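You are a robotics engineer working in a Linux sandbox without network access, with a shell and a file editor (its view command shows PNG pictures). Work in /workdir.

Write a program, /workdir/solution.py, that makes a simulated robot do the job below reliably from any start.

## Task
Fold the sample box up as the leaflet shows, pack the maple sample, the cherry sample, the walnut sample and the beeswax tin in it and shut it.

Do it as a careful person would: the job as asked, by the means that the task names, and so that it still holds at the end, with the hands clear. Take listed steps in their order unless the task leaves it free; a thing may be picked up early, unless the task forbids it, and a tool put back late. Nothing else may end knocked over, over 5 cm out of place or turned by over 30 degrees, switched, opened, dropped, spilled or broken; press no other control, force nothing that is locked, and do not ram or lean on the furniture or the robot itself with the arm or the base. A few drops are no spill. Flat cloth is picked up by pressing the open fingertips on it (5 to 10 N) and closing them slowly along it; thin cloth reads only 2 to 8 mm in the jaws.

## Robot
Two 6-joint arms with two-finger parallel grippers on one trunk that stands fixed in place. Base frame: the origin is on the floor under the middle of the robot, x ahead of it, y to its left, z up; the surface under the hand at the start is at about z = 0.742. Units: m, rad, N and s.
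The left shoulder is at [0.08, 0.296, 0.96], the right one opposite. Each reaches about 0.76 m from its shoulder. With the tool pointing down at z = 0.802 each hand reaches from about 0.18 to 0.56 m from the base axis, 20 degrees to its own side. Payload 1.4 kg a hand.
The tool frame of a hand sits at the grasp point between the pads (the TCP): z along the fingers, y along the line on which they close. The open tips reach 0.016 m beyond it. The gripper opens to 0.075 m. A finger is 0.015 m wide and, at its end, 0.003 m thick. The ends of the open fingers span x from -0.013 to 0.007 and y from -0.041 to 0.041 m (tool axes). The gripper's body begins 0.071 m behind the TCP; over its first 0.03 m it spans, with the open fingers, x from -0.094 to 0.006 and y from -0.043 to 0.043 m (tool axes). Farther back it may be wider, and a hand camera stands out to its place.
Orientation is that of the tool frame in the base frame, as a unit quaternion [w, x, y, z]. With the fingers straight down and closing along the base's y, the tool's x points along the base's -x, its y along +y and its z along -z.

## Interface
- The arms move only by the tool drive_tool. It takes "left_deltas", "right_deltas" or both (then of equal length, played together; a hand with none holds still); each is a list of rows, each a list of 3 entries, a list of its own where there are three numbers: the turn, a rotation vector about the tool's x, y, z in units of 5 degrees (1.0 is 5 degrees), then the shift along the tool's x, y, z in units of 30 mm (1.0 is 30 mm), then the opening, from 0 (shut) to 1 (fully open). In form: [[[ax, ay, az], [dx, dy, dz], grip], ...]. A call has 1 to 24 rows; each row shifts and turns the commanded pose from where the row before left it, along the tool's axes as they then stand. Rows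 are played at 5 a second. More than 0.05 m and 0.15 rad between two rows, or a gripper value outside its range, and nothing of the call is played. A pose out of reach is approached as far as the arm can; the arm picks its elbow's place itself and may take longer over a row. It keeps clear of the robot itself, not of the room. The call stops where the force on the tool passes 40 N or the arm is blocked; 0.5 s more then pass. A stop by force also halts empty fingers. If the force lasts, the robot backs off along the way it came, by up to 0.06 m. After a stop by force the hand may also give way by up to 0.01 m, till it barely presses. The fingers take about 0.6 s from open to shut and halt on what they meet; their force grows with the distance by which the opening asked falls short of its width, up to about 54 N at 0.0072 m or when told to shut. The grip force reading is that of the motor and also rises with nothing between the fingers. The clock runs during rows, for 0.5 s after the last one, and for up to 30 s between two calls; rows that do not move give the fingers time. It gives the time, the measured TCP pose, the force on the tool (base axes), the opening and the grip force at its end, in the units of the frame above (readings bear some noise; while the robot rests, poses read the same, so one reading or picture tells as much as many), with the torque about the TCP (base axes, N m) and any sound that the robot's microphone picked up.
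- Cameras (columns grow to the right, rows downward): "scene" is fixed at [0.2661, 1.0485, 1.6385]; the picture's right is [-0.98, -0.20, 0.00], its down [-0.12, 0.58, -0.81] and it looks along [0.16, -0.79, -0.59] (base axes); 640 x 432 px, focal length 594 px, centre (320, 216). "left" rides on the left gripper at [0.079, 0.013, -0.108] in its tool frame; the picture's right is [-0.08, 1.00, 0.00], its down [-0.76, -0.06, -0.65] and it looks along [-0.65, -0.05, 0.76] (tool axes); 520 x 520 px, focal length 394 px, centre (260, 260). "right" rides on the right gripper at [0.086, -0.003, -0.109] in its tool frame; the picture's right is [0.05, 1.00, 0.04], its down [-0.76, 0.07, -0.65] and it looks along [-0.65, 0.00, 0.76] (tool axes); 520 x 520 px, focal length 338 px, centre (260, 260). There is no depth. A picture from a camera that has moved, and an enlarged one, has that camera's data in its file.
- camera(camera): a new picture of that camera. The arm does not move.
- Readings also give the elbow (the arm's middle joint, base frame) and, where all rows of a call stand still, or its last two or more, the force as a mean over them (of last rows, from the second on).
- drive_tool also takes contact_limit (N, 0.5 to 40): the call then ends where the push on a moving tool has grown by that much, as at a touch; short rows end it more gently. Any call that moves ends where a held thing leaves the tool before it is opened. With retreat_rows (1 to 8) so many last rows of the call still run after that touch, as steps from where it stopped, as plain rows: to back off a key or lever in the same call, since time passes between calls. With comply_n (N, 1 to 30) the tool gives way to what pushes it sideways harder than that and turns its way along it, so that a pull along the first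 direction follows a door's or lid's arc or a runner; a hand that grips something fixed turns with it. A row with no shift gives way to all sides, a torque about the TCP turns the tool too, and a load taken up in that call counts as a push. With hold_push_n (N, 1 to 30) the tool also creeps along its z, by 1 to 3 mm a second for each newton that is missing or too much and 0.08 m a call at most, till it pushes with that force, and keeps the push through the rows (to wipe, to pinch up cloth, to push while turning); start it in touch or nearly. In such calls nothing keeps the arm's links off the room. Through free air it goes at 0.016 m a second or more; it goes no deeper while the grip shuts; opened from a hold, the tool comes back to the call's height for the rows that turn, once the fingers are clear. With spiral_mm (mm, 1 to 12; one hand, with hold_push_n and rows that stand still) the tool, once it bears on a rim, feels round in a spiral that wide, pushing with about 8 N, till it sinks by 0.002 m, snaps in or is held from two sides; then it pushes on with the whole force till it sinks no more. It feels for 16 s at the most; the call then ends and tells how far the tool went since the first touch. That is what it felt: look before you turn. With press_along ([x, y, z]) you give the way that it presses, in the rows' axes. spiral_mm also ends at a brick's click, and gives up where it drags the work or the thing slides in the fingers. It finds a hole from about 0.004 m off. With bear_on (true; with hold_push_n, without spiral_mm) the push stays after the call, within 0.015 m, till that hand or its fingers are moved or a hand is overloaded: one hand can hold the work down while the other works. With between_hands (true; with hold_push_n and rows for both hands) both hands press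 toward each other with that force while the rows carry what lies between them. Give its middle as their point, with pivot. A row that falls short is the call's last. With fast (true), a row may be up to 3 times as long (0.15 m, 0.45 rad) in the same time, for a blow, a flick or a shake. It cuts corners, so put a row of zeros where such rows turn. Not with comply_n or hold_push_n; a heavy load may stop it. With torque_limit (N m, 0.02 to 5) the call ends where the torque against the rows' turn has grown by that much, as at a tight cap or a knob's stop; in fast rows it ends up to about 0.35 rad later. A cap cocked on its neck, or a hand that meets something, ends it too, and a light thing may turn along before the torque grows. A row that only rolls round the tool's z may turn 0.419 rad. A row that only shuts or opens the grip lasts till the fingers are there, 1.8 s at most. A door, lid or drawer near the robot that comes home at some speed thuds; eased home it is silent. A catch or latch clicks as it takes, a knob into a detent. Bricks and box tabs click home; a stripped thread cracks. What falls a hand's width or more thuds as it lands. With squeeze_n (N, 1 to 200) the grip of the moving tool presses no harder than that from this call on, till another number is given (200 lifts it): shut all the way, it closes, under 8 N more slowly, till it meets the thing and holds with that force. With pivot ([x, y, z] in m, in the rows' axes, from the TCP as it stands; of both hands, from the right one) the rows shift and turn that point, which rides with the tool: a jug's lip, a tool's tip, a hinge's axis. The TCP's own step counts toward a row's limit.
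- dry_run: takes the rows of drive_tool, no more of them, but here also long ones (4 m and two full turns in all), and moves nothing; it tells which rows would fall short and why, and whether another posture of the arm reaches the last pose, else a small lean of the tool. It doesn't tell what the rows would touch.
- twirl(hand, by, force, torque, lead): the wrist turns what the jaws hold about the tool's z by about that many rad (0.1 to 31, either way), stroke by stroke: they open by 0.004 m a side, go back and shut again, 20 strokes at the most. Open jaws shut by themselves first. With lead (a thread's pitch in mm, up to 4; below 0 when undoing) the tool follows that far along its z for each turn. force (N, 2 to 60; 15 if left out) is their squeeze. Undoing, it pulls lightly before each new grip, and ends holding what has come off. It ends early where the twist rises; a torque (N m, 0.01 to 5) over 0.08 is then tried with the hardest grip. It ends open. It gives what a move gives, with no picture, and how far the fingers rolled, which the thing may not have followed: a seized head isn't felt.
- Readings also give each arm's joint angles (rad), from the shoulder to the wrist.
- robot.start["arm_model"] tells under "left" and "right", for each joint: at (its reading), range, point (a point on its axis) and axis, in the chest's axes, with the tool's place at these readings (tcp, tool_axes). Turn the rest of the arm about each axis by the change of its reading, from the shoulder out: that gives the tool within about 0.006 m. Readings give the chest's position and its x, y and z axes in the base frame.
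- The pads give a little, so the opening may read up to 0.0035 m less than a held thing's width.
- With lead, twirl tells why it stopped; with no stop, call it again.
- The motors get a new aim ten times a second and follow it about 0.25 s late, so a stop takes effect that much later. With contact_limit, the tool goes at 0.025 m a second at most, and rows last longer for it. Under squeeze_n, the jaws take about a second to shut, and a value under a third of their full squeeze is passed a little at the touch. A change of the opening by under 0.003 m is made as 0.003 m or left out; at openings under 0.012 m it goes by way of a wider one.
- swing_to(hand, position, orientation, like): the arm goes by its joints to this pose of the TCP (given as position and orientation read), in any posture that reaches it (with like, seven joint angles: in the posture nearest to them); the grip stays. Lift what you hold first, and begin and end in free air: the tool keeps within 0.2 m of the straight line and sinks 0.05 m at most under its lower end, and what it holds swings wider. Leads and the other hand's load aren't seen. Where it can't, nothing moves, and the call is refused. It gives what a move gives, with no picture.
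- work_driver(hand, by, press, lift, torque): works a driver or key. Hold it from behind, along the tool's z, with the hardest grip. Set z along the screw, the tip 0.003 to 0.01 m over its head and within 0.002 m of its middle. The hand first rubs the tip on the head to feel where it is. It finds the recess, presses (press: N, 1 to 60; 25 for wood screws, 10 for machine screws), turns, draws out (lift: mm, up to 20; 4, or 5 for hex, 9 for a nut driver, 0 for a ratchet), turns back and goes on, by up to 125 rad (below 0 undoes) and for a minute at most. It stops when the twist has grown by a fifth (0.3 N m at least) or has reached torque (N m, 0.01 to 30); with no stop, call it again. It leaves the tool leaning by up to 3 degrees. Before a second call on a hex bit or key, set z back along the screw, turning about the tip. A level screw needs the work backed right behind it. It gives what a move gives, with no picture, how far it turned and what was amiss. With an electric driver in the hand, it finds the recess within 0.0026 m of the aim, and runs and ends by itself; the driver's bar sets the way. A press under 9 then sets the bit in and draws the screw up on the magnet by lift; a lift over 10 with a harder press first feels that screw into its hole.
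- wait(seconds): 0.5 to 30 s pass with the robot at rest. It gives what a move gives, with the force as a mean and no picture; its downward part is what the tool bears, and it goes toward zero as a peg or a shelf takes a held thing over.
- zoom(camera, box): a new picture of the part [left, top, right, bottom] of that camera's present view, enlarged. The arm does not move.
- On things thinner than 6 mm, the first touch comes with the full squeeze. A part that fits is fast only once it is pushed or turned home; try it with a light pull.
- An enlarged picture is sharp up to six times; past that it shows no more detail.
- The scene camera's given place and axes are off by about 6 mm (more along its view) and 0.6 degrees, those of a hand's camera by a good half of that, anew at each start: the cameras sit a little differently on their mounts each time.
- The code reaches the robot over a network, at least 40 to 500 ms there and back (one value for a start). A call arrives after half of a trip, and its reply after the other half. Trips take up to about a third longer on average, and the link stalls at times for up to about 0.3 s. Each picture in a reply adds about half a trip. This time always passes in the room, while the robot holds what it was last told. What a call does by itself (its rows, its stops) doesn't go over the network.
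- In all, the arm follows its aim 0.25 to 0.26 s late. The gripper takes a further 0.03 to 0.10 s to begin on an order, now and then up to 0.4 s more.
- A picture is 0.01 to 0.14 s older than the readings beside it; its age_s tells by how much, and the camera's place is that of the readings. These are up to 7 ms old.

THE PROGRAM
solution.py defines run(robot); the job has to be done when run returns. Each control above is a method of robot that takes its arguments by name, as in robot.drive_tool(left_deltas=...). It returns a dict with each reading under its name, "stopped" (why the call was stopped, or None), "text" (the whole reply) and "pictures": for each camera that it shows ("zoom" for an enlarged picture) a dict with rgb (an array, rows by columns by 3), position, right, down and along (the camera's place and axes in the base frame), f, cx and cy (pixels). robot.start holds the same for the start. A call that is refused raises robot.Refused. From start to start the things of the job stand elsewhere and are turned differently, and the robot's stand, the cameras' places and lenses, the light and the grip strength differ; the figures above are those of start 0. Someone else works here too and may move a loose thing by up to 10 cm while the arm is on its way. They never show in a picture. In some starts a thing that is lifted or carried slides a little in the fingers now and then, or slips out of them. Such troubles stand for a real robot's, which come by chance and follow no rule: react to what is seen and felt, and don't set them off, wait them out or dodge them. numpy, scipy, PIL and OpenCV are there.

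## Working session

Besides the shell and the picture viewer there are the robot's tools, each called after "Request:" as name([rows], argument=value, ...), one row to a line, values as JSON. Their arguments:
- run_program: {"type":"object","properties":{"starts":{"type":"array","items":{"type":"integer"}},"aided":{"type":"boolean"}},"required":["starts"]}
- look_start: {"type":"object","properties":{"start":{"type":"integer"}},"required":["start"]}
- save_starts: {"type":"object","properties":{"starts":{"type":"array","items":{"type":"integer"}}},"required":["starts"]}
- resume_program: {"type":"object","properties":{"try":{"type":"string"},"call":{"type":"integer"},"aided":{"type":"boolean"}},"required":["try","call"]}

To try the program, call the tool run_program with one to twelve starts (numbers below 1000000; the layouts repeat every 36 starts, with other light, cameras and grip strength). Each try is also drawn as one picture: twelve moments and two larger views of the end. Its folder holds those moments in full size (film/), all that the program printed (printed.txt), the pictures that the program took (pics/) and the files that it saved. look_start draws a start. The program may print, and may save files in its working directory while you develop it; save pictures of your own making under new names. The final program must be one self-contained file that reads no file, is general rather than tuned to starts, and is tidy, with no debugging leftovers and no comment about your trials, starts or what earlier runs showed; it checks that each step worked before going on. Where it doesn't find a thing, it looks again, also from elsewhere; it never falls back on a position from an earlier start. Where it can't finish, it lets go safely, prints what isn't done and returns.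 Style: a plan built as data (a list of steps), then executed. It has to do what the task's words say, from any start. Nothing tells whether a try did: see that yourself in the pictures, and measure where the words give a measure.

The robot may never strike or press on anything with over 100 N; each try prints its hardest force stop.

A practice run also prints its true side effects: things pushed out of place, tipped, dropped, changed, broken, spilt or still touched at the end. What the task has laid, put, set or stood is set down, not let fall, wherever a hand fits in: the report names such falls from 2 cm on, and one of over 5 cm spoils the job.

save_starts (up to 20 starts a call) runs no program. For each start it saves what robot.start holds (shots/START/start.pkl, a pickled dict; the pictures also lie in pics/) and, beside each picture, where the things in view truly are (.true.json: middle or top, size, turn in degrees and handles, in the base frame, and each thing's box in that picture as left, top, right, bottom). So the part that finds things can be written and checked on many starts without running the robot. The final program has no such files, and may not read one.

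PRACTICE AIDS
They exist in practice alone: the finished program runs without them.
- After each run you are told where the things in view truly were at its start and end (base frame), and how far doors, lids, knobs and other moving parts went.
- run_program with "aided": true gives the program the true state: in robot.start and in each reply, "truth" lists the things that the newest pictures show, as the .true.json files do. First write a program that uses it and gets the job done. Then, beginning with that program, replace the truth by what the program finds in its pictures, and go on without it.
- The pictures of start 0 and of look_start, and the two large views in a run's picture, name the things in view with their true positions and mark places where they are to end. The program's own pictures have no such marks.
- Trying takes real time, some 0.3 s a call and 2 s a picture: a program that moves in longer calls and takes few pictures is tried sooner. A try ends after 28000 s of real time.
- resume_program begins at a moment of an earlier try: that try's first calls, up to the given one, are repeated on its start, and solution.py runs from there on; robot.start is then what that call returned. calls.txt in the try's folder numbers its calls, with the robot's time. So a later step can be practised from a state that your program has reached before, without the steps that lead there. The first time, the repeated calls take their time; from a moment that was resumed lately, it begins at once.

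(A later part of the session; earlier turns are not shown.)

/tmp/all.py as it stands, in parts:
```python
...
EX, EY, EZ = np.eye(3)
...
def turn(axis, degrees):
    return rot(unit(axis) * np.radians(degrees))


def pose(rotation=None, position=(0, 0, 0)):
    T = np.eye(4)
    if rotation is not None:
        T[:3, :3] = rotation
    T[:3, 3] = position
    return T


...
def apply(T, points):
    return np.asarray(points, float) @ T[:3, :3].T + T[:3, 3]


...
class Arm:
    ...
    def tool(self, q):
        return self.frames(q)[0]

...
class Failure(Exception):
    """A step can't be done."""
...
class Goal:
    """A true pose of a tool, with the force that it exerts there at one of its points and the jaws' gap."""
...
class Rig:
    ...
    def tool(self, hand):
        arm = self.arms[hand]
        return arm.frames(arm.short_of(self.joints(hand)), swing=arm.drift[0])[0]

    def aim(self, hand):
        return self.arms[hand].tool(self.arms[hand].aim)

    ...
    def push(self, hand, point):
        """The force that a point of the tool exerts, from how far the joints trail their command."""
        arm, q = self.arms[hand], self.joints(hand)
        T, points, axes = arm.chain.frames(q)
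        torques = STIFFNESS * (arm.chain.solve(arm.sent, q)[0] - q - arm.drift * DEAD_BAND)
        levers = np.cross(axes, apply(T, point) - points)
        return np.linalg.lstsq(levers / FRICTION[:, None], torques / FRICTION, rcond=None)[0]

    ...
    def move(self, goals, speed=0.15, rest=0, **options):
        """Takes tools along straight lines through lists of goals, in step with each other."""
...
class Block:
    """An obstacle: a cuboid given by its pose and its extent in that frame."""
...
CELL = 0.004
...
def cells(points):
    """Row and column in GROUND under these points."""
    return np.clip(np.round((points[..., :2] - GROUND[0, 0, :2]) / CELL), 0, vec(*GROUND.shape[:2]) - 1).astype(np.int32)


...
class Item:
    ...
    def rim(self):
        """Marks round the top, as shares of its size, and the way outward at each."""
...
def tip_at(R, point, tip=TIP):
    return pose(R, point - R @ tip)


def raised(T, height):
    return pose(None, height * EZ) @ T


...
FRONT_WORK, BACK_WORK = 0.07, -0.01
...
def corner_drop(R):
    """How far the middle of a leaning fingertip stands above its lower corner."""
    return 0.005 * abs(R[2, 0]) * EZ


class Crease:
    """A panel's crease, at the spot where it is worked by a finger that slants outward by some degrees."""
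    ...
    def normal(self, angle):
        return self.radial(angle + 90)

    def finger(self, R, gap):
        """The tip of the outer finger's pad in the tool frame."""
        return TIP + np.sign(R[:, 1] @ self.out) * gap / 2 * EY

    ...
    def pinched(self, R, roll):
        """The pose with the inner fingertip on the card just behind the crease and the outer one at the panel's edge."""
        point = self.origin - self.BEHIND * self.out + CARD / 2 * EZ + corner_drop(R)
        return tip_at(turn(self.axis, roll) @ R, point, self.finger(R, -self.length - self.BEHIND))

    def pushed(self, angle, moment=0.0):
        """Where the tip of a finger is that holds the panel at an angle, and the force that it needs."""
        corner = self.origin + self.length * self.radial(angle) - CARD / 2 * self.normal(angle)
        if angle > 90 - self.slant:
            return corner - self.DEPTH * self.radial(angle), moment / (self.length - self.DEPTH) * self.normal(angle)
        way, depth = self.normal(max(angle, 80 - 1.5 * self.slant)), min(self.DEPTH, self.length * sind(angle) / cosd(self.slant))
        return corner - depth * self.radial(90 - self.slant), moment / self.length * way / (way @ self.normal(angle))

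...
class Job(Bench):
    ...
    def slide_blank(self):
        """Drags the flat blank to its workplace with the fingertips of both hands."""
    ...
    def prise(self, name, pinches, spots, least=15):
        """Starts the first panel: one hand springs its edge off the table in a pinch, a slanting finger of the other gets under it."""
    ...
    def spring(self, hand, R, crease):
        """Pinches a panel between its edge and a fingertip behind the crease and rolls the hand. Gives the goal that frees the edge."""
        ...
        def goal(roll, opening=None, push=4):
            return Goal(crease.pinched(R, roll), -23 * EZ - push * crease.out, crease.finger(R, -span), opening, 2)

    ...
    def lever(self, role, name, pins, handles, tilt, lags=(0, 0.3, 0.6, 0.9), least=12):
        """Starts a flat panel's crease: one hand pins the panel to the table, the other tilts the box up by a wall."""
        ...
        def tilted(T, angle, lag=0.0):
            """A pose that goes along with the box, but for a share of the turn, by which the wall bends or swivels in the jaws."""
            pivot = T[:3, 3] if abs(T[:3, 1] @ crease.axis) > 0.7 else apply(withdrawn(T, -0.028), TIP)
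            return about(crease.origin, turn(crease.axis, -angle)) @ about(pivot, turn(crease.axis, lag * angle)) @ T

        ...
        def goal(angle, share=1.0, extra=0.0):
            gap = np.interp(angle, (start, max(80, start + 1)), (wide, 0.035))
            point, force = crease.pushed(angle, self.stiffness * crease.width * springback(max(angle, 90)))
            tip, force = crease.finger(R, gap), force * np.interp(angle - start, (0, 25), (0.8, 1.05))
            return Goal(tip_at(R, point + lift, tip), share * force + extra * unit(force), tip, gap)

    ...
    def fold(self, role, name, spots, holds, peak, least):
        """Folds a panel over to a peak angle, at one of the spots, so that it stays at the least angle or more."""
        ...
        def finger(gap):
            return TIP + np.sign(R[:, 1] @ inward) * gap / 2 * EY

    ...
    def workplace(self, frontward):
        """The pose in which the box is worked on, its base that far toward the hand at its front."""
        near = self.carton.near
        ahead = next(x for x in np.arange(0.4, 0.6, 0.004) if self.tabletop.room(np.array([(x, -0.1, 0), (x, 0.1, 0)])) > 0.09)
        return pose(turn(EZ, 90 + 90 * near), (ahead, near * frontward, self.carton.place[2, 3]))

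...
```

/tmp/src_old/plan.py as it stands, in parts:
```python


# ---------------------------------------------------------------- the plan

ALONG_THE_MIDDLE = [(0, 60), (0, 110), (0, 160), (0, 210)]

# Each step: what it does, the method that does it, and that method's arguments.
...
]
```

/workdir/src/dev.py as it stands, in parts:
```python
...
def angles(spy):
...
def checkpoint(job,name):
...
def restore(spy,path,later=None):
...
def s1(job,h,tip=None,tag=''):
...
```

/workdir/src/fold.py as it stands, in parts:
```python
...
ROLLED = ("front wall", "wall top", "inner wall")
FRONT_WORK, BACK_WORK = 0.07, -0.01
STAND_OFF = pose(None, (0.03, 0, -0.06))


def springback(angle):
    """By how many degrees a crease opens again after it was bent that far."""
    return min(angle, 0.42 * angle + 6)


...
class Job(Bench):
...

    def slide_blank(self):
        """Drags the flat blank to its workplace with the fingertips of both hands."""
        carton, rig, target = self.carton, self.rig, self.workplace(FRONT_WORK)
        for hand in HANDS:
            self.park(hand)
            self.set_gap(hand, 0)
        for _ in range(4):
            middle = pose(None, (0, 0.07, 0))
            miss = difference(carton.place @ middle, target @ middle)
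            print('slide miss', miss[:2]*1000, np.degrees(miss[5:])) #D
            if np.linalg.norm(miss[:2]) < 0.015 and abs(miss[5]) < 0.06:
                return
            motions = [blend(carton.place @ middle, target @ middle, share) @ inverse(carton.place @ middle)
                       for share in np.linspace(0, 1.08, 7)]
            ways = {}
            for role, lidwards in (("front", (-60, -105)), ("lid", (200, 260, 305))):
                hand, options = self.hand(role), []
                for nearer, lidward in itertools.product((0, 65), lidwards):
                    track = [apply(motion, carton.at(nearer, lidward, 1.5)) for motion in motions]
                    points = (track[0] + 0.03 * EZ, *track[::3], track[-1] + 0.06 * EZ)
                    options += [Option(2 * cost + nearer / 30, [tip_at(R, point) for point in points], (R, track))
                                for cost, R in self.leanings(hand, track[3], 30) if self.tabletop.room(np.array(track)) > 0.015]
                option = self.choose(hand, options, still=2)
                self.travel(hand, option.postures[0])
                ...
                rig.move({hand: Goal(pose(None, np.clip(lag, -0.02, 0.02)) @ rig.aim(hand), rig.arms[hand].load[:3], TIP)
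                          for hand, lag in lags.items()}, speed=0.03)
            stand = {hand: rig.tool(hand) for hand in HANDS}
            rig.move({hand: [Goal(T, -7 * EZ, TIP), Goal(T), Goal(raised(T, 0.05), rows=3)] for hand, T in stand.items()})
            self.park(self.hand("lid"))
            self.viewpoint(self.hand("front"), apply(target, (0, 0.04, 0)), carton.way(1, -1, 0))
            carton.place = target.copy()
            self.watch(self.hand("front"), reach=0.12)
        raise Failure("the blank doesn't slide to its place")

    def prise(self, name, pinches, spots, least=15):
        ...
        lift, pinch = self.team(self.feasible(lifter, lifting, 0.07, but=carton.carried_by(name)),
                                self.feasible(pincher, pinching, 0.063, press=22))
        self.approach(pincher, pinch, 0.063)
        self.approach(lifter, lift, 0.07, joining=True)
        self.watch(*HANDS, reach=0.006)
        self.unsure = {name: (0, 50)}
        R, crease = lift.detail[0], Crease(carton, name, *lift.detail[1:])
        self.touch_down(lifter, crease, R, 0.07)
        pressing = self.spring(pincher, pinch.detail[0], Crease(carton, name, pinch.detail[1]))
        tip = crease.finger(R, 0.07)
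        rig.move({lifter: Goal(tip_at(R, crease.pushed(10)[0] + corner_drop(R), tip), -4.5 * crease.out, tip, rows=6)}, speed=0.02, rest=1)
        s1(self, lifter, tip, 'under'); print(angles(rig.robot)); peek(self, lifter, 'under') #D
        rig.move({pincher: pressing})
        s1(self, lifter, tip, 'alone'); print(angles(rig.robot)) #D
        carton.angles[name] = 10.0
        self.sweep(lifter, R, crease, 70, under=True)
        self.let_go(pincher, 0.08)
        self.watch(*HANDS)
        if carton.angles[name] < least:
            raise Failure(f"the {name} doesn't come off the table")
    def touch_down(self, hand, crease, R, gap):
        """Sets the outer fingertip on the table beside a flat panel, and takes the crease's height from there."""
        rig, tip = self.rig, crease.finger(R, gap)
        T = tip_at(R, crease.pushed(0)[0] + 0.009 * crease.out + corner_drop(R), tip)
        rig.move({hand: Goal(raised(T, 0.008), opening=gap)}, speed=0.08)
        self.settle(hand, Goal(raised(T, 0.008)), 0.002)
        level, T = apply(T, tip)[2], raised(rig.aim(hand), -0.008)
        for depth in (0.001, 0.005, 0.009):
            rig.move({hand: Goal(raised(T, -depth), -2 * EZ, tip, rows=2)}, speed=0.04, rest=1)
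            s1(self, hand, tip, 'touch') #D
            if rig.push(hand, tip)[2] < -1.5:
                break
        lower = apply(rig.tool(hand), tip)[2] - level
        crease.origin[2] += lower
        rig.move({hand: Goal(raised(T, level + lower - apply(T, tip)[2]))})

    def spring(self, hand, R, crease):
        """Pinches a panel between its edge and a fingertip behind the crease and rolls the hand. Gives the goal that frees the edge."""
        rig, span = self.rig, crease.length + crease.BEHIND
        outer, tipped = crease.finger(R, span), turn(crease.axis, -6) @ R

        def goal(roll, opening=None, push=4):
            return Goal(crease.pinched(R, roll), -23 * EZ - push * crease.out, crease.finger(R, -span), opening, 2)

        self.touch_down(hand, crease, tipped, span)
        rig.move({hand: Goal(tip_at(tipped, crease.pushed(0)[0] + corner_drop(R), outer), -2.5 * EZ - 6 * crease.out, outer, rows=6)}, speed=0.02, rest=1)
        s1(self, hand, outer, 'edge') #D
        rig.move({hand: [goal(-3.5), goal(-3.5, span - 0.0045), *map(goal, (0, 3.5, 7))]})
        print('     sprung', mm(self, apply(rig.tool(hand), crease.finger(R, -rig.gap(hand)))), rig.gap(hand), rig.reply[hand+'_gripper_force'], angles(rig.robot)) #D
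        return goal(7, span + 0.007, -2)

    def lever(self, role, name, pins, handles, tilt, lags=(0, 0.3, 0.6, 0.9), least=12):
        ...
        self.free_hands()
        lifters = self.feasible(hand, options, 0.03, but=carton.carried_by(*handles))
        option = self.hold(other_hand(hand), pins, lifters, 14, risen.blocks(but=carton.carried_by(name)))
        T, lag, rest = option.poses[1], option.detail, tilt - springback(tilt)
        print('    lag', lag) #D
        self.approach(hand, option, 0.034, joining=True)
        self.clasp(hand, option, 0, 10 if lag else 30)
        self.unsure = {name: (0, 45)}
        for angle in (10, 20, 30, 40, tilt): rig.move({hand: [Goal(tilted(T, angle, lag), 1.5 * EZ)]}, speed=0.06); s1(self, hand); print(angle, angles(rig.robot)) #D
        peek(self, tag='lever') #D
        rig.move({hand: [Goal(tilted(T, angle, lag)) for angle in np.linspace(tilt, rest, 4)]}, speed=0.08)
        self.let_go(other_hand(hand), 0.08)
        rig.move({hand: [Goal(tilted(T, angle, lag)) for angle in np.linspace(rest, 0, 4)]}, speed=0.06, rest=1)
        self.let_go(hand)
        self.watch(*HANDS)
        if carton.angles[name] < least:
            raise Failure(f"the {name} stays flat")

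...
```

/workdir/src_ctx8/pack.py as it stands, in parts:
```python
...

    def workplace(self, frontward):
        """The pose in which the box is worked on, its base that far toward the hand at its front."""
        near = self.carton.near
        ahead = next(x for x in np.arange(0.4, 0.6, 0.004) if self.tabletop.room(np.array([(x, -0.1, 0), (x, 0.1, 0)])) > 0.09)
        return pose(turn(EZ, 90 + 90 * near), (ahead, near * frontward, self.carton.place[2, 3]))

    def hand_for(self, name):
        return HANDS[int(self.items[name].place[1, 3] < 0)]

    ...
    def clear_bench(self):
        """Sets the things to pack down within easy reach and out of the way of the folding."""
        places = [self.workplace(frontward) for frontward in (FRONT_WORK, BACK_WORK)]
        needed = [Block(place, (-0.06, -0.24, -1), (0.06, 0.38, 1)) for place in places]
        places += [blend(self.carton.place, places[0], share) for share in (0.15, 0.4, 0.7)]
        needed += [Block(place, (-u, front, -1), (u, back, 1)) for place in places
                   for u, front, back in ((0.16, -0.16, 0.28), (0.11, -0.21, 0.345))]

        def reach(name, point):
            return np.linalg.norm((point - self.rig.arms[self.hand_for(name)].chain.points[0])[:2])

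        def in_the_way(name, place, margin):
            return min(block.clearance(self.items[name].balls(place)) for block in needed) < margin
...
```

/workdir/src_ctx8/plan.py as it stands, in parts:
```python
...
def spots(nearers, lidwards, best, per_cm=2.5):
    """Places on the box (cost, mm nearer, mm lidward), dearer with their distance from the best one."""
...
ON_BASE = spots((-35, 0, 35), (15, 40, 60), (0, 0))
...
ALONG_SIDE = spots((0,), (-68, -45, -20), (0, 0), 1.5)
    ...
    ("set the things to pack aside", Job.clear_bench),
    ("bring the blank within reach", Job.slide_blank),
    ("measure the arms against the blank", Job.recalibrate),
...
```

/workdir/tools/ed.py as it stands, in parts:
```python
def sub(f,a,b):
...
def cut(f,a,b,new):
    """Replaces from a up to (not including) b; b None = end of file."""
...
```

```bash
cd /workdir && cat tools/ed.py
python3 - <<'E'
exec(open('tools/ed.py').read())
sub('fold','FRONT_WORK, BACK_WORK = 0.07, -0.01\n','''# Where the base lies for the work: how far toward the front's hand, least distance from the robot and from the table's rim.
STATIONS = {"first": (0.07, 0.44, 0.19), "front": (0.07, 0.395, 0.09), "back": (-0.01, 0.395, 0.09)}
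''')
sub('fold','''    def slide_blank(self):
        """Drags the flat blank to its workplace with the fingertips of both hands."""
        carton, rig, target = self.carton, self.rig, self.workplace(FRONT_WORK)
''','''    def slide(self, station):
        """Drags the box, its lid still flat, to a station with the fingertips of both hands."""
        carton, rig, target = self.carton, self.rig, self.workplace(station)
''')
sub('fold','''(("front", (-60, -105)), ("lid"''','''(("front", (-25, 15) if carton.locked else (-60, -105)), ("lid"''')
sub('fold','"the blank doesn\'t slide to its place"','"the box doesn\'t slide to its place"')
cut('pack','    def workplace(self, frontward):','    def hand_for','''    def workplace(self, station):
        """The pose of the box at a station."""
        (frontward, least, from_rim), near = STATIONS[station], self.carton.near
        ahead = next(x for x in np.arange(least, 1, CELL)
                     if self.tabletop.from_rim[tuple(cells(np.array([(x, -0.1), (x, 0.1)])).T)].min() > from_rim or x > 0.55)
        return pose(turn(EZ, 90 + 90 * near), (ahead, near * frontward, self.carton.place[2, 3]))

''')
sub('pack','''        places = [self.workplace(frontward) for frontward in (FRONT_WORK, BACK_WORK)]
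        needed = [Block(place, (-0.06, -0.24, -1), (0.06, 0.38, 1)) for place in places]
''','''        places = [*map(self.workplace, STATIONS)]
        needed = [Block(place, (-0.06, -0.24, -1), (0.06, 0.38, 1)) for place in places[1:]]
''')
sub('fold','''        for angle in (10, 20, 30, 40, tilt): rig.move({hand: [Goal(tilted(T, angle, lag), 1.5 * EZ)]}, speed=0.06); s1(self, hand); print(angle, angles(rig.robot)) #D
''','''        for angle in (10, 20, 30, 40): rig.move({hand: [Goal(tilted(T, angle, lag), 1.5 * EZ)]}, speed=0.06); s1(self, hand); print(angle, angles(rig.robot)) #D
        rig.move({hand: [Goal(tilted(T, angle, lag), 1.5 * EZ) for angle in np.linspace(0, tilt, 6)[5:]]}, speed=0.06)
''')
E
cat > exp/c1.py <<'E'


def main(spy):
  job=restore(spy,'076/s3'); rig=job.rig
  job.slide('first'); checkpoint(job,'first')
  job.prise('near side',spots((0,),(45,64),(0,50),1),spots((0,),(-68,-50),(0,-50),1)); checkpoint(job,'prised')
  job.fold("front", "near side", ALONG_SIDE, ON_BASE, 157, 80); checkpoint(job,'near')
  job.slide('front'); checkpoint(job,'front')
  job.lever('front','far side',spots((-128,),(30,50,68),(-128,30),1),{'near side':spots((96.5,),(-62,-40,-20),(96.5,0),1)},45); checkpoint(job,'lever')
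E
sed -i 's/Job.slide_blank)/Job.slide, "first")/' src/plan.py; grep -n "FRONT_WORK\|BACK_WORK" src/*.py tools/*.py | grep -v job0; ./mk c1
```

```text
def sub(f,a,b):
    f='/workdir/src/%s.py'%f; s=open(f).read(); assert s.count(a)==1,(f,a,s.count(a)); open(f,'w').write(s.replace(a,b))
def cut(f,a,b,new):
    """Replaces from a up to (not including) b; b None = end of file."""
    f='/workdir/src/%s.py'%f; s=open(f).read(); assert s.count(a)==1,(f,a,s.count(a)); i=s.index(a); j=len(s) if b is None else s.index(b,i+1); open(f,'w').write(s[:i]+new+s[j:])
tools/stage.py:9:    im[cells_within(apply(job.workplace(FRONT_WORK),outline_samples()[0]))>0]=(200,150,80)
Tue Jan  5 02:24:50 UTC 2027
```

Request:
resume_program(try="076_start39", call=164, aided=true)

```text
start 39: the program ran to its end; ended at 478 s after 35 calls; force stops 0; side effects: none; picture: runs/094_start39/film.png
truly, at the start (base frame, m): sample box middle [0.487, -0.193, 0.746], turned 19.0 degrees; maple sample middle [0.481, 0.333, 0.754], turned 123.0 degrees; sample box inside top [0.486, -0.191, 0.748], turned 19.0 degrees; cherry sample middle [0.578, 0.221, 0.754], turned -177.0 degrees; walnut sample middle [0.741, 0.145, 0.754], turned -32.0 degrees; beeswax tin middle [0.567, -0.548, 0.755], turned 15.0 degrees; sample box left side middle [0.371, -0.233, 0.746], turned to 0.0 degrees (shut 90.0, open 0.0); sample box left front ear middle [0.406, -0.335, 0.746], turned to -0.0 degrees (shut 90.0, open 0.0); sample box left back ear middle [0.336, -0.132, 0.746], turned to 0.0 degrees (shut 90.0, open 0.0); sample box front wall middle [0.522, -0.295, 0.746], turned to -0.0 degrees (shut 90.0, open 0.0); sample box back wall middle [0.452, -0.092, 0.746], turned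 to -0.0 degrees (shut 90.0, open 0.0); sample box wall top middle [0.531, -0.322, 0.746], turned to -0.0 degrees (shut 90.0, open 0.0); sample box left lid wing middle [0.312, -0.029, 0.746], turned to 0.0 degrees (shut 90.0, open 0.0); sample box inner wall middle [0.54, -0.349, 0.746], turned to -0.0 degrees (shut 90.0, open 0.0); sample box lid middle [0.418, 0.005, 0.746], turned to 0.0 degrees (shut 90.0, open 0.0); sample box right side middle [0.602, -0.153, 0.746], turned to 0.0 degrees (shut 90.0, open 0.0)
truly, at the end (base frame, m): sample box middle [0.466, -0.07, 0.746], turned 2.0 degrees; maple sample middle [0.336, 0.431, 0.754], turned -180.0 degrees; sample box inside top [0.466, -0.069, 0.748], turned 2.0 degrees; cherry sample middle [0.346, 0.501, 0.754], turned 180.0 degrees; walnut sample middle [0.474, 0.433, 0.754], turned 1.0 degrees; beeswax tin middle [0.322, -0.375, 0.755], turned 16.0 degrees; sample box left front ear middle [0.348, -0.183, 0.746], turned to 0.0 degrees (shut 90.0, open 0.0); sample box left back ear middle [0.34, 0.031, 0.746], turned to 0.1 degrees (shut 90.0, open 0.0); sample box left side middle [0.344, -0.075, 0.746], turned to 0.0 degrees (shut 90.0, open 0.0); sample box back wall middle [0.461, 0.037, 0.746], turned to 0.0 degrees (shut 90.0, open 0.0); sample box front wall middle [0.47, -0.178, 0.746], turned to -0.0 degrees (shut 90.0, open 0.0); sample box left lid wing middle [0.346, 0.138, 0.746], turned to 0.0 degrees (shut 90.0, open 0.0); sample box wall top middle [0.471, -0.207, 0.746], turned to 0.1 degrees (shut 90.0, open 0.0); sample box inner wall middle [0.472, -0.235, 0.746], turned to -0.0 degrees (shut 90.0, open 0.0); sample box lid middle [0.458, 0.139, 0.746], turned to -0.0 degrees (shut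 90.0, open 0.0); sample box right back ear middle [0.583, 0.041, 0.746], turned to 0.0 degrees (shut 90.0, open 0.0)
truly, parts that move: sample box left side turns from 90 (shut) to 0 (open) degrees: 0 at the start, 0 to 0 on the way, 0 at the end; sample box left front ear turns from 90 (shut) to 0 (open) degrees: -0 at the start, -0 to -0 on the way, 0 at the end; sample box left back ear turns from 90 (shut) to 0 (open) degrees: 0 at the start, 0 to 0.1 on the way, 0.1 at the end; sample box front wall turns from 90 (shut) to 0 (open) degrees: -0 at the start, -0 to -0 on the way, -0 at the end; sample box back wall turns from 90 (shut) to 0 (open) degrees: -0 at the start, -0 to -0 on the way, 0 at the end; sample box wall top turns from 90 (shut) to 0 (open) degrees: -0 at the start, -0 to 0.1 on the way, 0.1 at the end; sample box left lid wing turns from 90 (shut) to 0 (open) degrees: 0 at the start, 0 to 0 on the way, 0 at the end; sample box inner wall turns from 90 (shut) to 0 (open) degrees: -0 at the start, -0 to -0 on the way, -0 at the end
re(f"the {name} doesn't come off the table")
sol.Failure: the near side doesn't come off the table
```

```bash
cd /workdir && ./out 80 200
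```

```text
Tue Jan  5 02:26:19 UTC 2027
/workdir/runs/094_start39
slide miss [50.9  1.9] [-2.1]
   right cost 0 room 1.00 at (-0 -105 2) lean 0 z (-0 0) q (19 42 91 47 89 1) q3>70  
   left cost 0 room 1.00 at (-0 200 2) lean 0 z (-0 0) q (27 41 92 44 89 -1) q3>67  
    lags [array([-2.6, -1. ,  0. ]), array([ 2.4, -1.3,  0. ])]
   right cost 16 room 1.00 at (33 9 163) lean 20 z (-24 -24) q (46 36 71 72 109 -1) q3>71  
  [172] watch  fit 589/638 moved [ 3. -1.] 2.0 err [-4. -2.  3.] tilt 0
slide miss [-0.6  1.1] [-2.]
CHECKPOINT first call 172 clock 420.8
   work cost 15 room 1.00 at (127 -68 15) lean 36 z (-47 34) q (34 -3 150 -3 86 -62) q3>149  
   hold cost 46 room 1.00 at (116 64 1) lean 30 z (-8 -50) q (44 23 111 20 68 -43) q3>109 apart 23 total 77 
  [180] watch  fit 656/668 moved [-2.  1.] 0.0 err [-6. -1.  3.] tilt 0
    touch r aim [156.5 -68.   -1. ] is [161.2 -71.2   0.8] F [ 5.  -2.7 13.3] push [ -6.5   3.3 -15.5] g69.6
    touch l aim [156.5  64.   -0. ] is [159.  68.   2.] F [-0.5  0.3  6.9] push [-0.5 -1.9 -4.9] g62.9
    edge l aim [147.5  64.    2. ] is [109.4  64.7   8.2] F [1.2 0.7 0.5] push [-0.7 -1.  -1.7] g62.9
     sprung [56.3 70.9  3.2] 0.0583 0.1  box [0.47, -0.068, 0.746] 2.0 tilt 0
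    under r aim [141.9 -68.    0.8] is [109.3 -60.1  20.2] F [ 2.5 -0.2  0.1] push [-0.1 -0.1  0.5] g69.8
 box [0.47, -0.068, 0.746] 2.0 tilt 0
  [190] under:  box [0.47, -0.068, 0.746] 2.0 tilt 0
    alone r aim [141.9 -68.    0.8] is [109.3 -60.1  20.2] F [0.9 0.  0.9] push [-0.1 -0.1  0.5] g69.8
 box [0.471, -0.068, 0.746] 2.0 tilt 0
    60 r aim [116.  -68.   33.7] is [ 86.1 -59.5  55.7] F [ 0.  -0.3  0.2] push [-0.5  0.3 -0.1] g44.2
  [194] peak:  box [0.47, -0.068, 0.746] 2.0 tilt 0
  [199] watch ns=-0(0.0)[67/67] fit 645/661 moved [ 6. -2.] 0.2 err [-7. -1.  3.] tilt 0
Traceback (most recent call last):
  File "solution.py", line 2239, in run
    try: main(spy)
         ~~~~^^^^^
  File "solution.py", line 2282, in main
    job.prise('near side',spots((0,),(45,64),(0,50),1),spots((0,),(-68,-50),(0,-50),1)); checkpoint(job,'prised')
    ~~~~~~~~~^^^^^^^^^^^^^^^^^^^^^^^^^^^^^^^^^^^^^^^^^^^^^^^^^^^^^^^^^^^^^^^^^^^^^^^^^^
  File "solution.py", line 1747, in prise
    raise Failure(f"the {name} doesn't come off the table")
sol.Failure: the near side doesn't come off the table
```

```bash
cd /workdir && python3 - <<'E'
exec(open('tools/ed.py').read())
cut('fold','        level, T = apply(T, tip)[2], raised(rig.aim(hand), -0.008)','    def spring','''        level, T = apply(T, tip)[2], raised(rig.aim(hand), -0.008)
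        for depth in (0, 0.003, 0.006, 0.009, 0.012):
            rig.move({hand: Goal(raised(T, -depth))}, speed=0.04, rest=2)
            s1(self, hand, tip, 'touch') #D
            if rig.push(hand, tip)[2] < -1.8:
                break
        else:
            raise Failure("the table isn't felt")
        higher = apply(rig.tool(hand), tip)[2] - level
        crease.origin[2] += higher
        rig.move({hand: Goal(raised(T, higher))})

''')
sub('fold','''        rig.move({hand: Goal(tip_at(tipped, crease.pushed(0)[0] + corner_drop(R), outer), -2.5 * EZ - 6 * crease.out, outer, rows=6)}, speed=0.02, rest=1)
''','''        edge = tip_at(tipped, crease.pushed(0)[0] + corner_drop(R), outer)
        rig.move({hand: [Goal(rig.aim(hand), -2.5 * EZ, outer, rows=2), Goal(edge, -2.5 * EZ - 6 * crease.out, outer, rows=6)]}, speed=0.02, rest=1)
''')
sub('fold','''        rig.move({lifter: Goal(tip_at(R, crease.pushed(10)[0] + corner_drop(R), tip), -4.5 * crease.out, tip, rows=6)}, speed=0.02, rest=1)
''','''        under = tip_at(R, crease.pushed(12)[0] + corner_drop(R) + 0.001 * EZ, tip)
        rig.move({lifter: [Goal(raised(rig.aim(lifter), 0.0015)), Goal(under), Goal(under, 3 * crease.normal(70), tip, rows=3)]}, speed=0.02, rest=1)
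''')
E
sed -i "s/job=restore(spy,'076\/s3'); rig=job.rig/job=restore(spy,'094\/first'); rig=job.rig/; /job.slide('first')/d" exp/c1.py; ./mk c1
```

```text
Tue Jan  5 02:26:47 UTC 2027
```

Request:
resume_program(try="094_start39", call=172, aided=true)

```text
start 39: the program ran to its end; ended at 478 s after 28 calls; force stops 0; side effects: none; picture: runs/095_start39/film.png
truly, at the start (base frame, m): sample box middle [0.487, -0.193, 0.746], turned 19.0 degrees; maple sample middle [0.481, 0.333, 0.754], turned 123.0 degrees; sample box inside top [0.486, -0.191, 0.748], turned 19.0 degrees; cherry sample middle [0.578, 0.221, 0.754], turned -177.0 degrees; walnut sample middle [0.741, 0.145, 0.754], turned -32.0 degrees; beeswax tin middle [0.567, -0.548, 0.755], turned 15.0 degrees; sample box left side middle [0.371, -0.233, 0.746], turned to 0.0 degrees (shut 90.0, open 0.0); sample box left front ear middle [0.406, -0.335, 0.746], turned to -0.0 degrees (shut 90.0, open 0.0); sample box left back ear middle [0.336, -0.132, 0.746], turned to 0.0 degrees (shut 90.0, open 0.0); sample box front wall middle [0.522, -0.295, 0.746], turned to -0.0 degrees (shut 90.0, open 0.0); sample box back wall middle [0.452, -0.092, 0.746], turned to -0.0 degrees (shut 90.0, open 0.0); sample box wall top middle [0.531, -0.322, 0.746], turned to -0.0 degrees (shut 90.0, open 0.0); sample box left lid wing middle [0.312, -0.029, 0.746], turned to 0.0 degrees (shut 90.0, open 0.0); sample box inner wall middle [0.54, -0.349, 0.746], turned to -0.0 degrees (shut 90.0, open 0.0); sample box lid middle [0.418, 0.005, 0.746], turned to 0.0 degrees (shut 90.0, open 0.0); sample box right side middle [0.602, -0.153, 0.746], turned to 0.0 degrees (shut 90.0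, open 0.0)
truly, at the end (base frame, m): sample box middle [0.481, -0.071, 0.746], turned 2.0 degrees; maple sample middle [0.336, 0.431, 0.754], turned -180.0 degrees; sample box inside top [0.481, -0.069, 0.748], turned 2.0 degrees; cherry sample middle [0.346, 0.501, 0.754], turned 180.0 degrees; walnut sample middle [0.474, 0.433, 0.754], turned 1.0 degrees; beeswax tin middle [0.322, -0.375, 0.755], turned 16.0 degrees; sample box left front ear middle [0.363, -0.182, 0.746], turned to 0.0 degrees (shut 90.0, open 0.0); sample box left back ear middle [0.356, 0.032, 0.747], turned to 0.5 degrees (shut 90.0, open 0.0); sample box left side middle [0.359, -0.075, 0.746], turned to 0.0 degrees (shut 90.0, open 0.0); sample box back wall middle [0.477, 0.037, 0.746], turned to 0.0 degrees (shut 90.0, open 0.0); sample box left lid wing middle [0.362, 0.138, 0.746], turned to 0.0 degrees (shut 90.0, open 0.0); sample box front wall middle [0.485, -0.178, 0.746], turned to -0.0 degrees (shut 90.0, open 0.0); sample box wall top middle [0.486, -0.207, 0.746], turned to 0.1 degrees (shut 90.0, open 0.0); sample box inner wall middle [0.487, -0.235, 0.746], turned to -0.0 degrees (shut 90.0, open 0.0); sample box lid middle [0.474, 0.139, 0.746], turned to -0.0 degrees (shut 90.0, open 0.0); sample box right back ear middle [0.599, 0.04, 0.746], turned to 0.0 degrees (shut 90.0, open 0.0)
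truly, parts that move: sample box left side turns from 90 (shut) to 0 (open) degrees: 0 at the start, 0 to 0 on the way, 0 at the end; sample box left front ear turns from 90 (shut) to 0 (open) degrees: -0 at the start, -0 to -0 on the way, 0 at the end; sample box left back ear turns from 90 (shut) to 0 (open) degrees: 0 at the start, 0 to 0.5 on the way, 0.5 at the end; sample box front wall turns from 90 (shut) to 0 (open) degrees: -0 at the start, -0 to -0 on the way, -0 at the end; sample box back wall turns from 90 (shut) to 0 (open) degrees: -0 at the start, -0 to -0 on the way, 0 at the end; sample box wall top turns from 90 (shut) to 0 (open) degrees: -0 at the start, -0 to 0.1 on the way, 0.1 at the end; sample box left lid wing turns from 90 (shut) to 0 (open) degrees: 0 at the start, 0 to 0 on the way, 0 at the end; sample box inner wall turns from 90 (shut) to 0 (open) degrees: -0 at the start, -0 to -0 on the way, -0 at the end
re(f"the {name} doesn't come off the table")
sol.Failure: the near side doesn't come off the table
```

```bash
cd /workdir && ./out 80 200
```

```text
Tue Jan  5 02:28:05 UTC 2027
/workdir/runs/095_start39
   work cost 15 room 1.00 at (127 -68 15) lean 36 z (-47 34) q (34 -3 150 -3 86 -62) q3>149  
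   hold cost 46 room 1.00 at (116 64 1) lean 30 z (-8 -50) q (44 23 111 20 68 -43) q3>109 apart 23 total 77 
  [180] watch  fit 658/669 moved [-2.  1.] 0.0 err [-6. -1.  3.] tilt 0
    touch r aim [156.5 -68.   -0. ] is [157.2 -68.9   1.1] F [ 2.  -1.5  3.7] push [-2.6  1.3 -5. ] g69.8
    touch l aim [156.5  64.    1. ] is [156.6  64.3   3. ] F [-0.2 -0.4  0.9] push [-0.3 -0.9 -1.6] g62.9
    touch l aim [156.5  64.   -2. ] is [156.2  64.1   1.5] F [0.5 0.3 3.9] push [-0.5 -1.6 -2.8] g62.9
    edge l aim [147.5  64.    1.6] is [109.9  64.5   7.5] F [1.3 0.8 0.9] push [-0.8 -1.  -1.7] g62.9
     sprung [57.1 71.   3.2] 0.0583 0.5  box [0.486, -0.068, 0.746] 2.0 tilt 0
    under r aim [140.6 -68.    2.2] is [118.3 -60.8  15.3] F [1.2 0.  0.1] push [-0.3  0.1  0.7] g69.8
 box [0.486, -0.068, 0.746] 2.0 tilt 0
  [191] under:  box [0.486, -0.068, 0.746] 2.0 tilt 0
    alone r aim [140.6 -68.    2.2] is [118.4 -60.7  15.4] F [ 0.7 -0.1 -0.1] push [-0.4  0.1  0.4] g69.8
 box [0.486, -0.068, 0.746] 2.0 tilt 0
    60 r aim [116.  -68.   34.1] is [ 85.9 -60.   56.6] F [0.2 0.  0.4] push [-0.5  0.1 -0.5] g44.2
  [195] peak:  box [0.485, -0.068, 0.746] 2.0 tilt 0
  [200] watch ns=-0(0.0)[80/80] fit 621/637 moved [22. -2.] -0.1 err [-7. -1.  3.] tilt 0
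Traceback (most recent call last):
  File "solution.py", line 2243, in run
    try: main(spy)
         ~~~~^^^^^
  File "solution.py", line 2285, in main
    job.prise('near side',spots((0,),(45,64),(0,50),1),spots((0,),(-68,-50),(0,-50),1)); checkpoint(job,'prised')
    ~~~~~~~~~^^^^^^^^^^^^^^^^^^^^^^^^^^^^^^^^^^^^^^^^^^^^^^^^^^^^^^^^^^^^^^^^^^^^^^^^^^
  File "solution.py", line 1748, in prise
    raise Failure(f"the {name} doesn't come off the table")
sol.Failure: the near side doesn't come off the table
```

```bash
cd /workdir && python3 - <<'E'
exec(open('tools/ed.py').read())
cut('fold','''        edge = tip_at(tipped, crease.pushed(0)[0] + corner_drop(R), outer)''','''        rig.move({hand: [goal(-3.5), goal(-3.5, span''','''        inside, push = crease.pushed(0)[0] + corner_drop(R) - 0.005 * crease.out, 1.2
        rig.move({hand: Goal(rig.aim(hand), -2.5 * EZ, outer, rows=2)})
        for _ in range(5):
            rig.move({hand: Goal(tip_at(tipped, inside, outer), -2.5 * EZ - push * crease.out, outer, rows=2)}, speed=0.02, rest=1)
            lag = (apply(rig.tool(hand), outer) - inside) @ crease.out
            s1(self, hand, outer, 'edge %.1f' % push) #D
            if lag < 0.0015:
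                break
            push += 0.2 + 150 * lag
        crease.origin += (lag - 0.005) * crease.out
''')
sub('fold','''        def goal(roll, opening=None, push=4):
            return Goal(crease.pinched(R, roll), -23 * EZ - push * crease.out, crease.finger(R, -span), opening, 2)
''','''        def goal(roll, opening=None, push=4, press=23):
            return Goal(crease.pinched(R, roll), -press * EZ - push * crease.out, crease.finger(R, -span), opening, 2)
''')
sub('fold','''        rig.move({hand: [goal(-3.5), goal(-3.5, span - 0.0045), *map(goal, (0, 3.5, 7))]})
''','''        rig.move({hand: [goal(-4.5, None, push, 10), goal(-3.5)]})
        s1(self, hand, outer, 'pressed'); print(angles(rig.robot)) #D
        crease.origin += crease.out * (crease.out @ (apply(rig.tool(hand), outer) - crease.pushed(0)[0]))
        rig.move({hand: [goal(-3.5, span - 0.0045), *map(goal, (0, 3.5, 7))]})
''')
sub('fold','''        pressing = self.spring(pincher, pinch.detail[0], Crease(carton, name, pinch.detail[1]))
''','''        pinched = Crease(carton, name, pinch.detail[1])
        pressing = self.spring(pincher, pinch.detail[0], pinched)
        crease.origin += crease.out * (crease.out @ (pinched.origin - crease.origin))
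''')
E
./mk c1
```

```text
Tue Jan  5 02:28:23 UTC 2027
```

Request:
resume_program(try="094_start39", call=172, aided=true)

```text
start 39: the program ran to its end; ended at 482 s after 31 calls; force stops 0; side effects: none; picture: runs/096_start39/film.png
truly, at the start (base frame, m): sample box middle [0.487, -0.193, 0.746], turned 19.0 degrees; maple sample middle [0.481, 0.333, 0.754], turned 123.0 degrees; sample box inside top [0.486, -0.191, 0.748], turned 19.0 degrees; cherry sample middle [0.578, 0.221, 0.754], turned -177.0 degrees; walnut sample middle [0.741, 0.145, 0.754], turned -32.0 degrees; beeswax tin middle [0.567, -0.548, 0.755], turned 15.0 degrees; sample box left side middle [0.371, -0.233, 0.746], turned to 0.0 degrees (shut 90.0, open 0.0); sample box left front ear middle [0.406, -0.335, 0.746], turned to -0.0 degrees (shut 90.0, open 0.0); sample box left back ear middle [0.336, -0.132, 0.746], turned to 0.0 degrees (shut 90.0, open 0.0); sample box front wall middle [0.522, -0.295, 0.746], turned to -0.0 degrees (shut 90.0, open 0.0); sample box back wall middle [0.452, -0.092, 0.746], turned to -0.0 degrees (shut 90.0, open 0.0); sample box wall top middle [0.531, -0.322, 0.746], turned to -0.0 degrees (shut 90.0, open 0.0); sample box left lid wing middle [0.312, -0.029, 0.746], turned to 0.0 degrees (shut 90.0, open 0.0); sample box inner wall middle [0.54, -0.349, 0.746], turned to -0.0 degrees (shut 90.0, open 0.0); sample box lid middle [0.418, 0.005, 0.746], turned to 0.0 degrees (shut 90.0, open 0.0); sample box right side middle [0.602, -0.153, 0.746], turned to 0.0 degrees (shut 90.0, open 0.0)
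truly, at the end (base frame, m): sample box middle [0.49, -0.054, 0.746], turned 11.0 degrees; maple sample middle [0.336, 0.431, 0.754], turned -180.0 degrees; sample box inside top [0.489, -0.052, 0.748], turned 11.0 degrees; cherry sample middle [0.346, 0.501, 0.754], turned 180.0 degrees; walnut sample middle [0.474, 0.433, 0.754], turned 1.0 degrees; beeswax tin middle [0.322, -0.375, 0.755], turned 16.0 degrees; sample box left back ear middle [0.35, 0.028, 0.747], turned to 0.6 degrees (shut 90.0, open 0.0); sample box left front ear middle [0.39, -0.183, 0.746], turned to 0.1 degrees (shut 90.0, open 0.0); sample box left side middle [0.37, -0.077, 0.746], turned to 0.1 degrees (shut 90.0, open 0.0); sample box back wall middle [0.469, 0.051, 0.746], turned to 0.1 degrees (shut 90.0, open 0.0); sample box left lid wing middle [0.34, 0.133, 0.746], turned to 0.0 degrees (shut 90.0, open 0.0); sample box front wall middle [0.51, -0.159, 0.746], turned to 0.2 degrees (shut 90.0, open 0.0); sample box wall top middle [0.516, -0.188, 0.747], turned to -0.1 degrees (shut 90.0, open 0.0); sample box lid middle [0.45, 0.151, 0.746], turned to -0.1 degrees (shut 90.0, open 0.0); sample box inner wall middle [0.521, -0.216, 0.746], turned to -0.2 degrees (shut 90.0, open 0.0); sample box right back ear middle [0.589, 0.074, 0.747], turned to 0.6 degrees (shut 90.0, open 0.0)
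truly, parts that move: sample box left side turns from 90 (shut) to 0 (open) degrees: 0 at the start, 0 to 9 on the way, 0.1 at the end; sample box left front ear turns from 90 (shut) to 0 (open) degrees: -0 at the start, -0 to 0.1 on the way, 0.1 at the end; sample box left back ear turns from 90 (shut) to 0 (open) degrees: 0 at the start, 0 to 0.8 on the way, 0.6 at the end; sample box front wall turns from 90 (shut) to 0 (open) degrees: -0 at the start, -0 to 0.2 on the way, 0.2 at the end; sample box back wall turns from 90 (shut) to 0 (open) degrees: -0 at the start, -0 to 1.2 on the way, 0.1 at the end; sample box wall top turns from 90 (shut) to 0 (open) degrees: -0 at the start, -0.1 to 0.1 on the way, -0.1 at the end; sample box left lid wing turns from 90 (shut) to 0 (open) degrees: 0 at the start, 0 to 0 on the way, 0 at the end; sample box inner wall turns from 90 (shut) to 0 (open) degrees: -0 at the start, -0.2 to -0 on the way, -0.2 at the end
re(f"the {name} doesn't come off the table")
sol.Failure: the near side doesn't come off the table
```

```bash
cd /workdir && ./out 80 200
```

```text
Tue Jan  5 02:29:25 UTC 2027
/workdir/runs/096_start39
   work cost 15 room 1.00 at (127 -68 15) lean 36 z (-47 34) q (34 -3 150 -3 86 -62) q3>149  
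   hold cost 46 room 1.00 at (116 64 1) lean 30 z (-8 -50) q (44 23 111 20 68 -43) q3>109 apart 23 total 77 
  [180] watch  fit 660/672 moved [-2.  2.] 0.1 err [-6. -0.  3.] tilt 0
    touch r aim [156.5 -68.   -0. ] is [156.5 -68.7   1.5] F [-0.7 -0.6  1.3] push [-2.6  1.1 -4.6] g69.8
    touch l aim [156.5  64.    1. ] is [156.5  64.    2.7] F [-0.   0.1  0.9] push [-0.  -0.5 -0.8] g62.9
    touch l aim [156.5  64.   -2. ] is [156.2  64.1   1.7] F [0.2 2.  3.6] push [-0.2 -1.4 -2.5] g62.9
    edge 1.2 l aim [142.5  64.    1.7] is [153.7  66.    1.6] F [4.7 1.6 3.1] push [-2.9 -1.1 -4.4] g63.1
    edge 3.1 l aim [142.5  64.    1.7] is [131.8  65.    3.7] F [ 0.1 -1.1  1.3] push [-2.1 -1.1 -3.9] g62.9
    pressed l aim [131.7  64.1   0.9] is [133.9  66.5   0. ] F [ 1.1 -1.4 20.9] push [  2.4   1.5 -20.4] g62.9
 box [0.478, -0.069, 0.746] 2.0 tilt 0
     sprung [70.6 69.3  2.8] 0.0595 4.6 ls=9 box [0.478, -0.069, 0.746] 2.0 tilt 0
    under r aim [127.  -68.    2.5] is [126.  -69.1   3.3] F [ 3.7 -1.1  0.3] push [-3.4  0.5 -0. ] g70.1
ls=8.8 box [0.478, -0.069, 0.746] 2.0 tilt 0
  [194] under: ls=8.8 box [0.479, -0.069, 0.746] 2.0 tilt 0
    alone r aim [127.  -68.    2.5] is [125.7 -69.2   3.5] F [ 4.  -1.  -0.3] push [-3.3  0.5 -0. ] g70.1
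ls=5.7 box [0.479, -0.068, 0.748] 3.0 tilt 1
    60 r aim [102.5 -68.   34.4] is [ 74.9 -61.9  54.8] F [ 0.5 -0.7 -1.7] push [-0.9  0.   0. ] g44.2
  [198] peak:  box [0.489, -0.053, 0.746] 11.0 tilt 0
  [203] watch ns=1(0.1)[70/70] fit 658/671 moved [30. 13.] 8.8 err [-7. -2.  3.] tilt 0
Traceback (most recent call last):
  File "solution.py", line 2255, in run
    try: main(spy)
         ~~~~^^^^^
  File "solution.py", line 2297, in main
    job.prise('near side',spots((0,),(45,64),(0,50),1),spots((0,),(-68,-50),(0,-50),1)); checkpoint(job,'prised')
    ~~~~~~~~~^^^^^^^^^^^^^^^^^^^^^^^^^^^^^^^^^^^^^^^^^^^^^^^^^^^^^^^^^^^^^^^^^^^^^^^^^^
  File "solution.py", line 1750, in prise
    raise Failure(f"the {name} doesn't come off the table")
sol.Failure: the near side doesn't come off the table
```

```bash
cd /workdir
cp -r src src_ctx10a; awk '/def pry/,/def sweep/' src_ctx8/fold.py; awk '/def pinched/,/def pushed/' src_ctx8/fold.py
```

```text
    def pry(self, hand, R, crease):
        """Starts a flat panel upward: pinches it between its edge and a fingertip behind the crease, and rolls the hand."""
        rig, span, outer = self.rig, crease.span, crease.finger(R, crease.span)

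        def goal(roll, closer, rows=2):
            gap, force = span - max(0, closer - 0.004), np.interp(roll, (20, 40), (23, 17)) * EZ + 6 * crease.out
            return Goal(crease.pinched(R, roll, gap), -force, crease.finger(R, -gap * np.interp(roll, (-4, 0), (0.8, 1))), span - closer, rows)

        beside = crease.edged(R, 0.009)
        rig.move({hand: [Goal(raised(beside, 0.02), opening=span), Goal(beside), Goal(beside, -3.5 * EZ, outer)]}, speed=0.05)
        s1(self, hand, outer, 'down') #D
        rig.move({hand: Goal(crease.edged(R, 0), -3.5 * EZ - 7 * crease.out, outer, rows=6)}, speed=0.02, rest=1)
        s1(self, hand, outer, 'edge') #D
        try:
            rig.move({hand: [goal(-4, 0), goal(-4, 0.004, 1)]})
            rig.move({hand: [*(goal(roll, 0.004) for roll in (0, 4, 7)), goal(7, 0.0072, 1), *(goal(roll, 0.0072) for roll in (10, 14, 18, 23)),
                             *(goal(roll, 0.0104, 1) for roll in range(24, 41, 4))]})
            print('     pry', mm(self, apply(rig.tool(hand), crease.finger(R, -rig.gap(hand)))), rig.gap(hand), rig.reply[hand+'_gripper_force'], [true_angle(self, n) for n in self.carton.carried_by(crease.name)]) #D
            rig.move({hand: Goal(rig.aim(hand), -5 * EZ, crease.finger(R, -span), opening=span + 0.007)})
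        except Halt:
            print('     pry slipped') #D
            self.set_gap(hand, span + 0.007)
        rig.move({hand: [Goal(raised(rig.aim(hand), 0.003)), Goal(raised(crease.pinched(R, 0, span), 0.065), rows=3)]}, rest=1)

    def sweep(self, hand, R, crease, peak):
    def pinched(self, R, roll, gap):
        """The pose with the inner fingertip on the card just behind the crease."""
        point = self.origin - self.BEHIND * self.out + (CARD / 2 + 0.005 * abs(R[2, 0])) * EZ
        return tip_at(turn(self.axis, roll) @ R, point, self.finger(R, -gap))

    def edged(self, R, outside):
        """The pose with the outer fingertip on the table, that far outside the panel's edge."""
        point = self.origin + (self.span - self.BEHIND + outside) * self.out + (0.005 * abs(R[2, 0]) - CARD / 2) * EZ
        return tip_at(turn(self.axis, -6) @ R, point, self.finger(R, self.span))

    def pushed(self, angle, moment):
```

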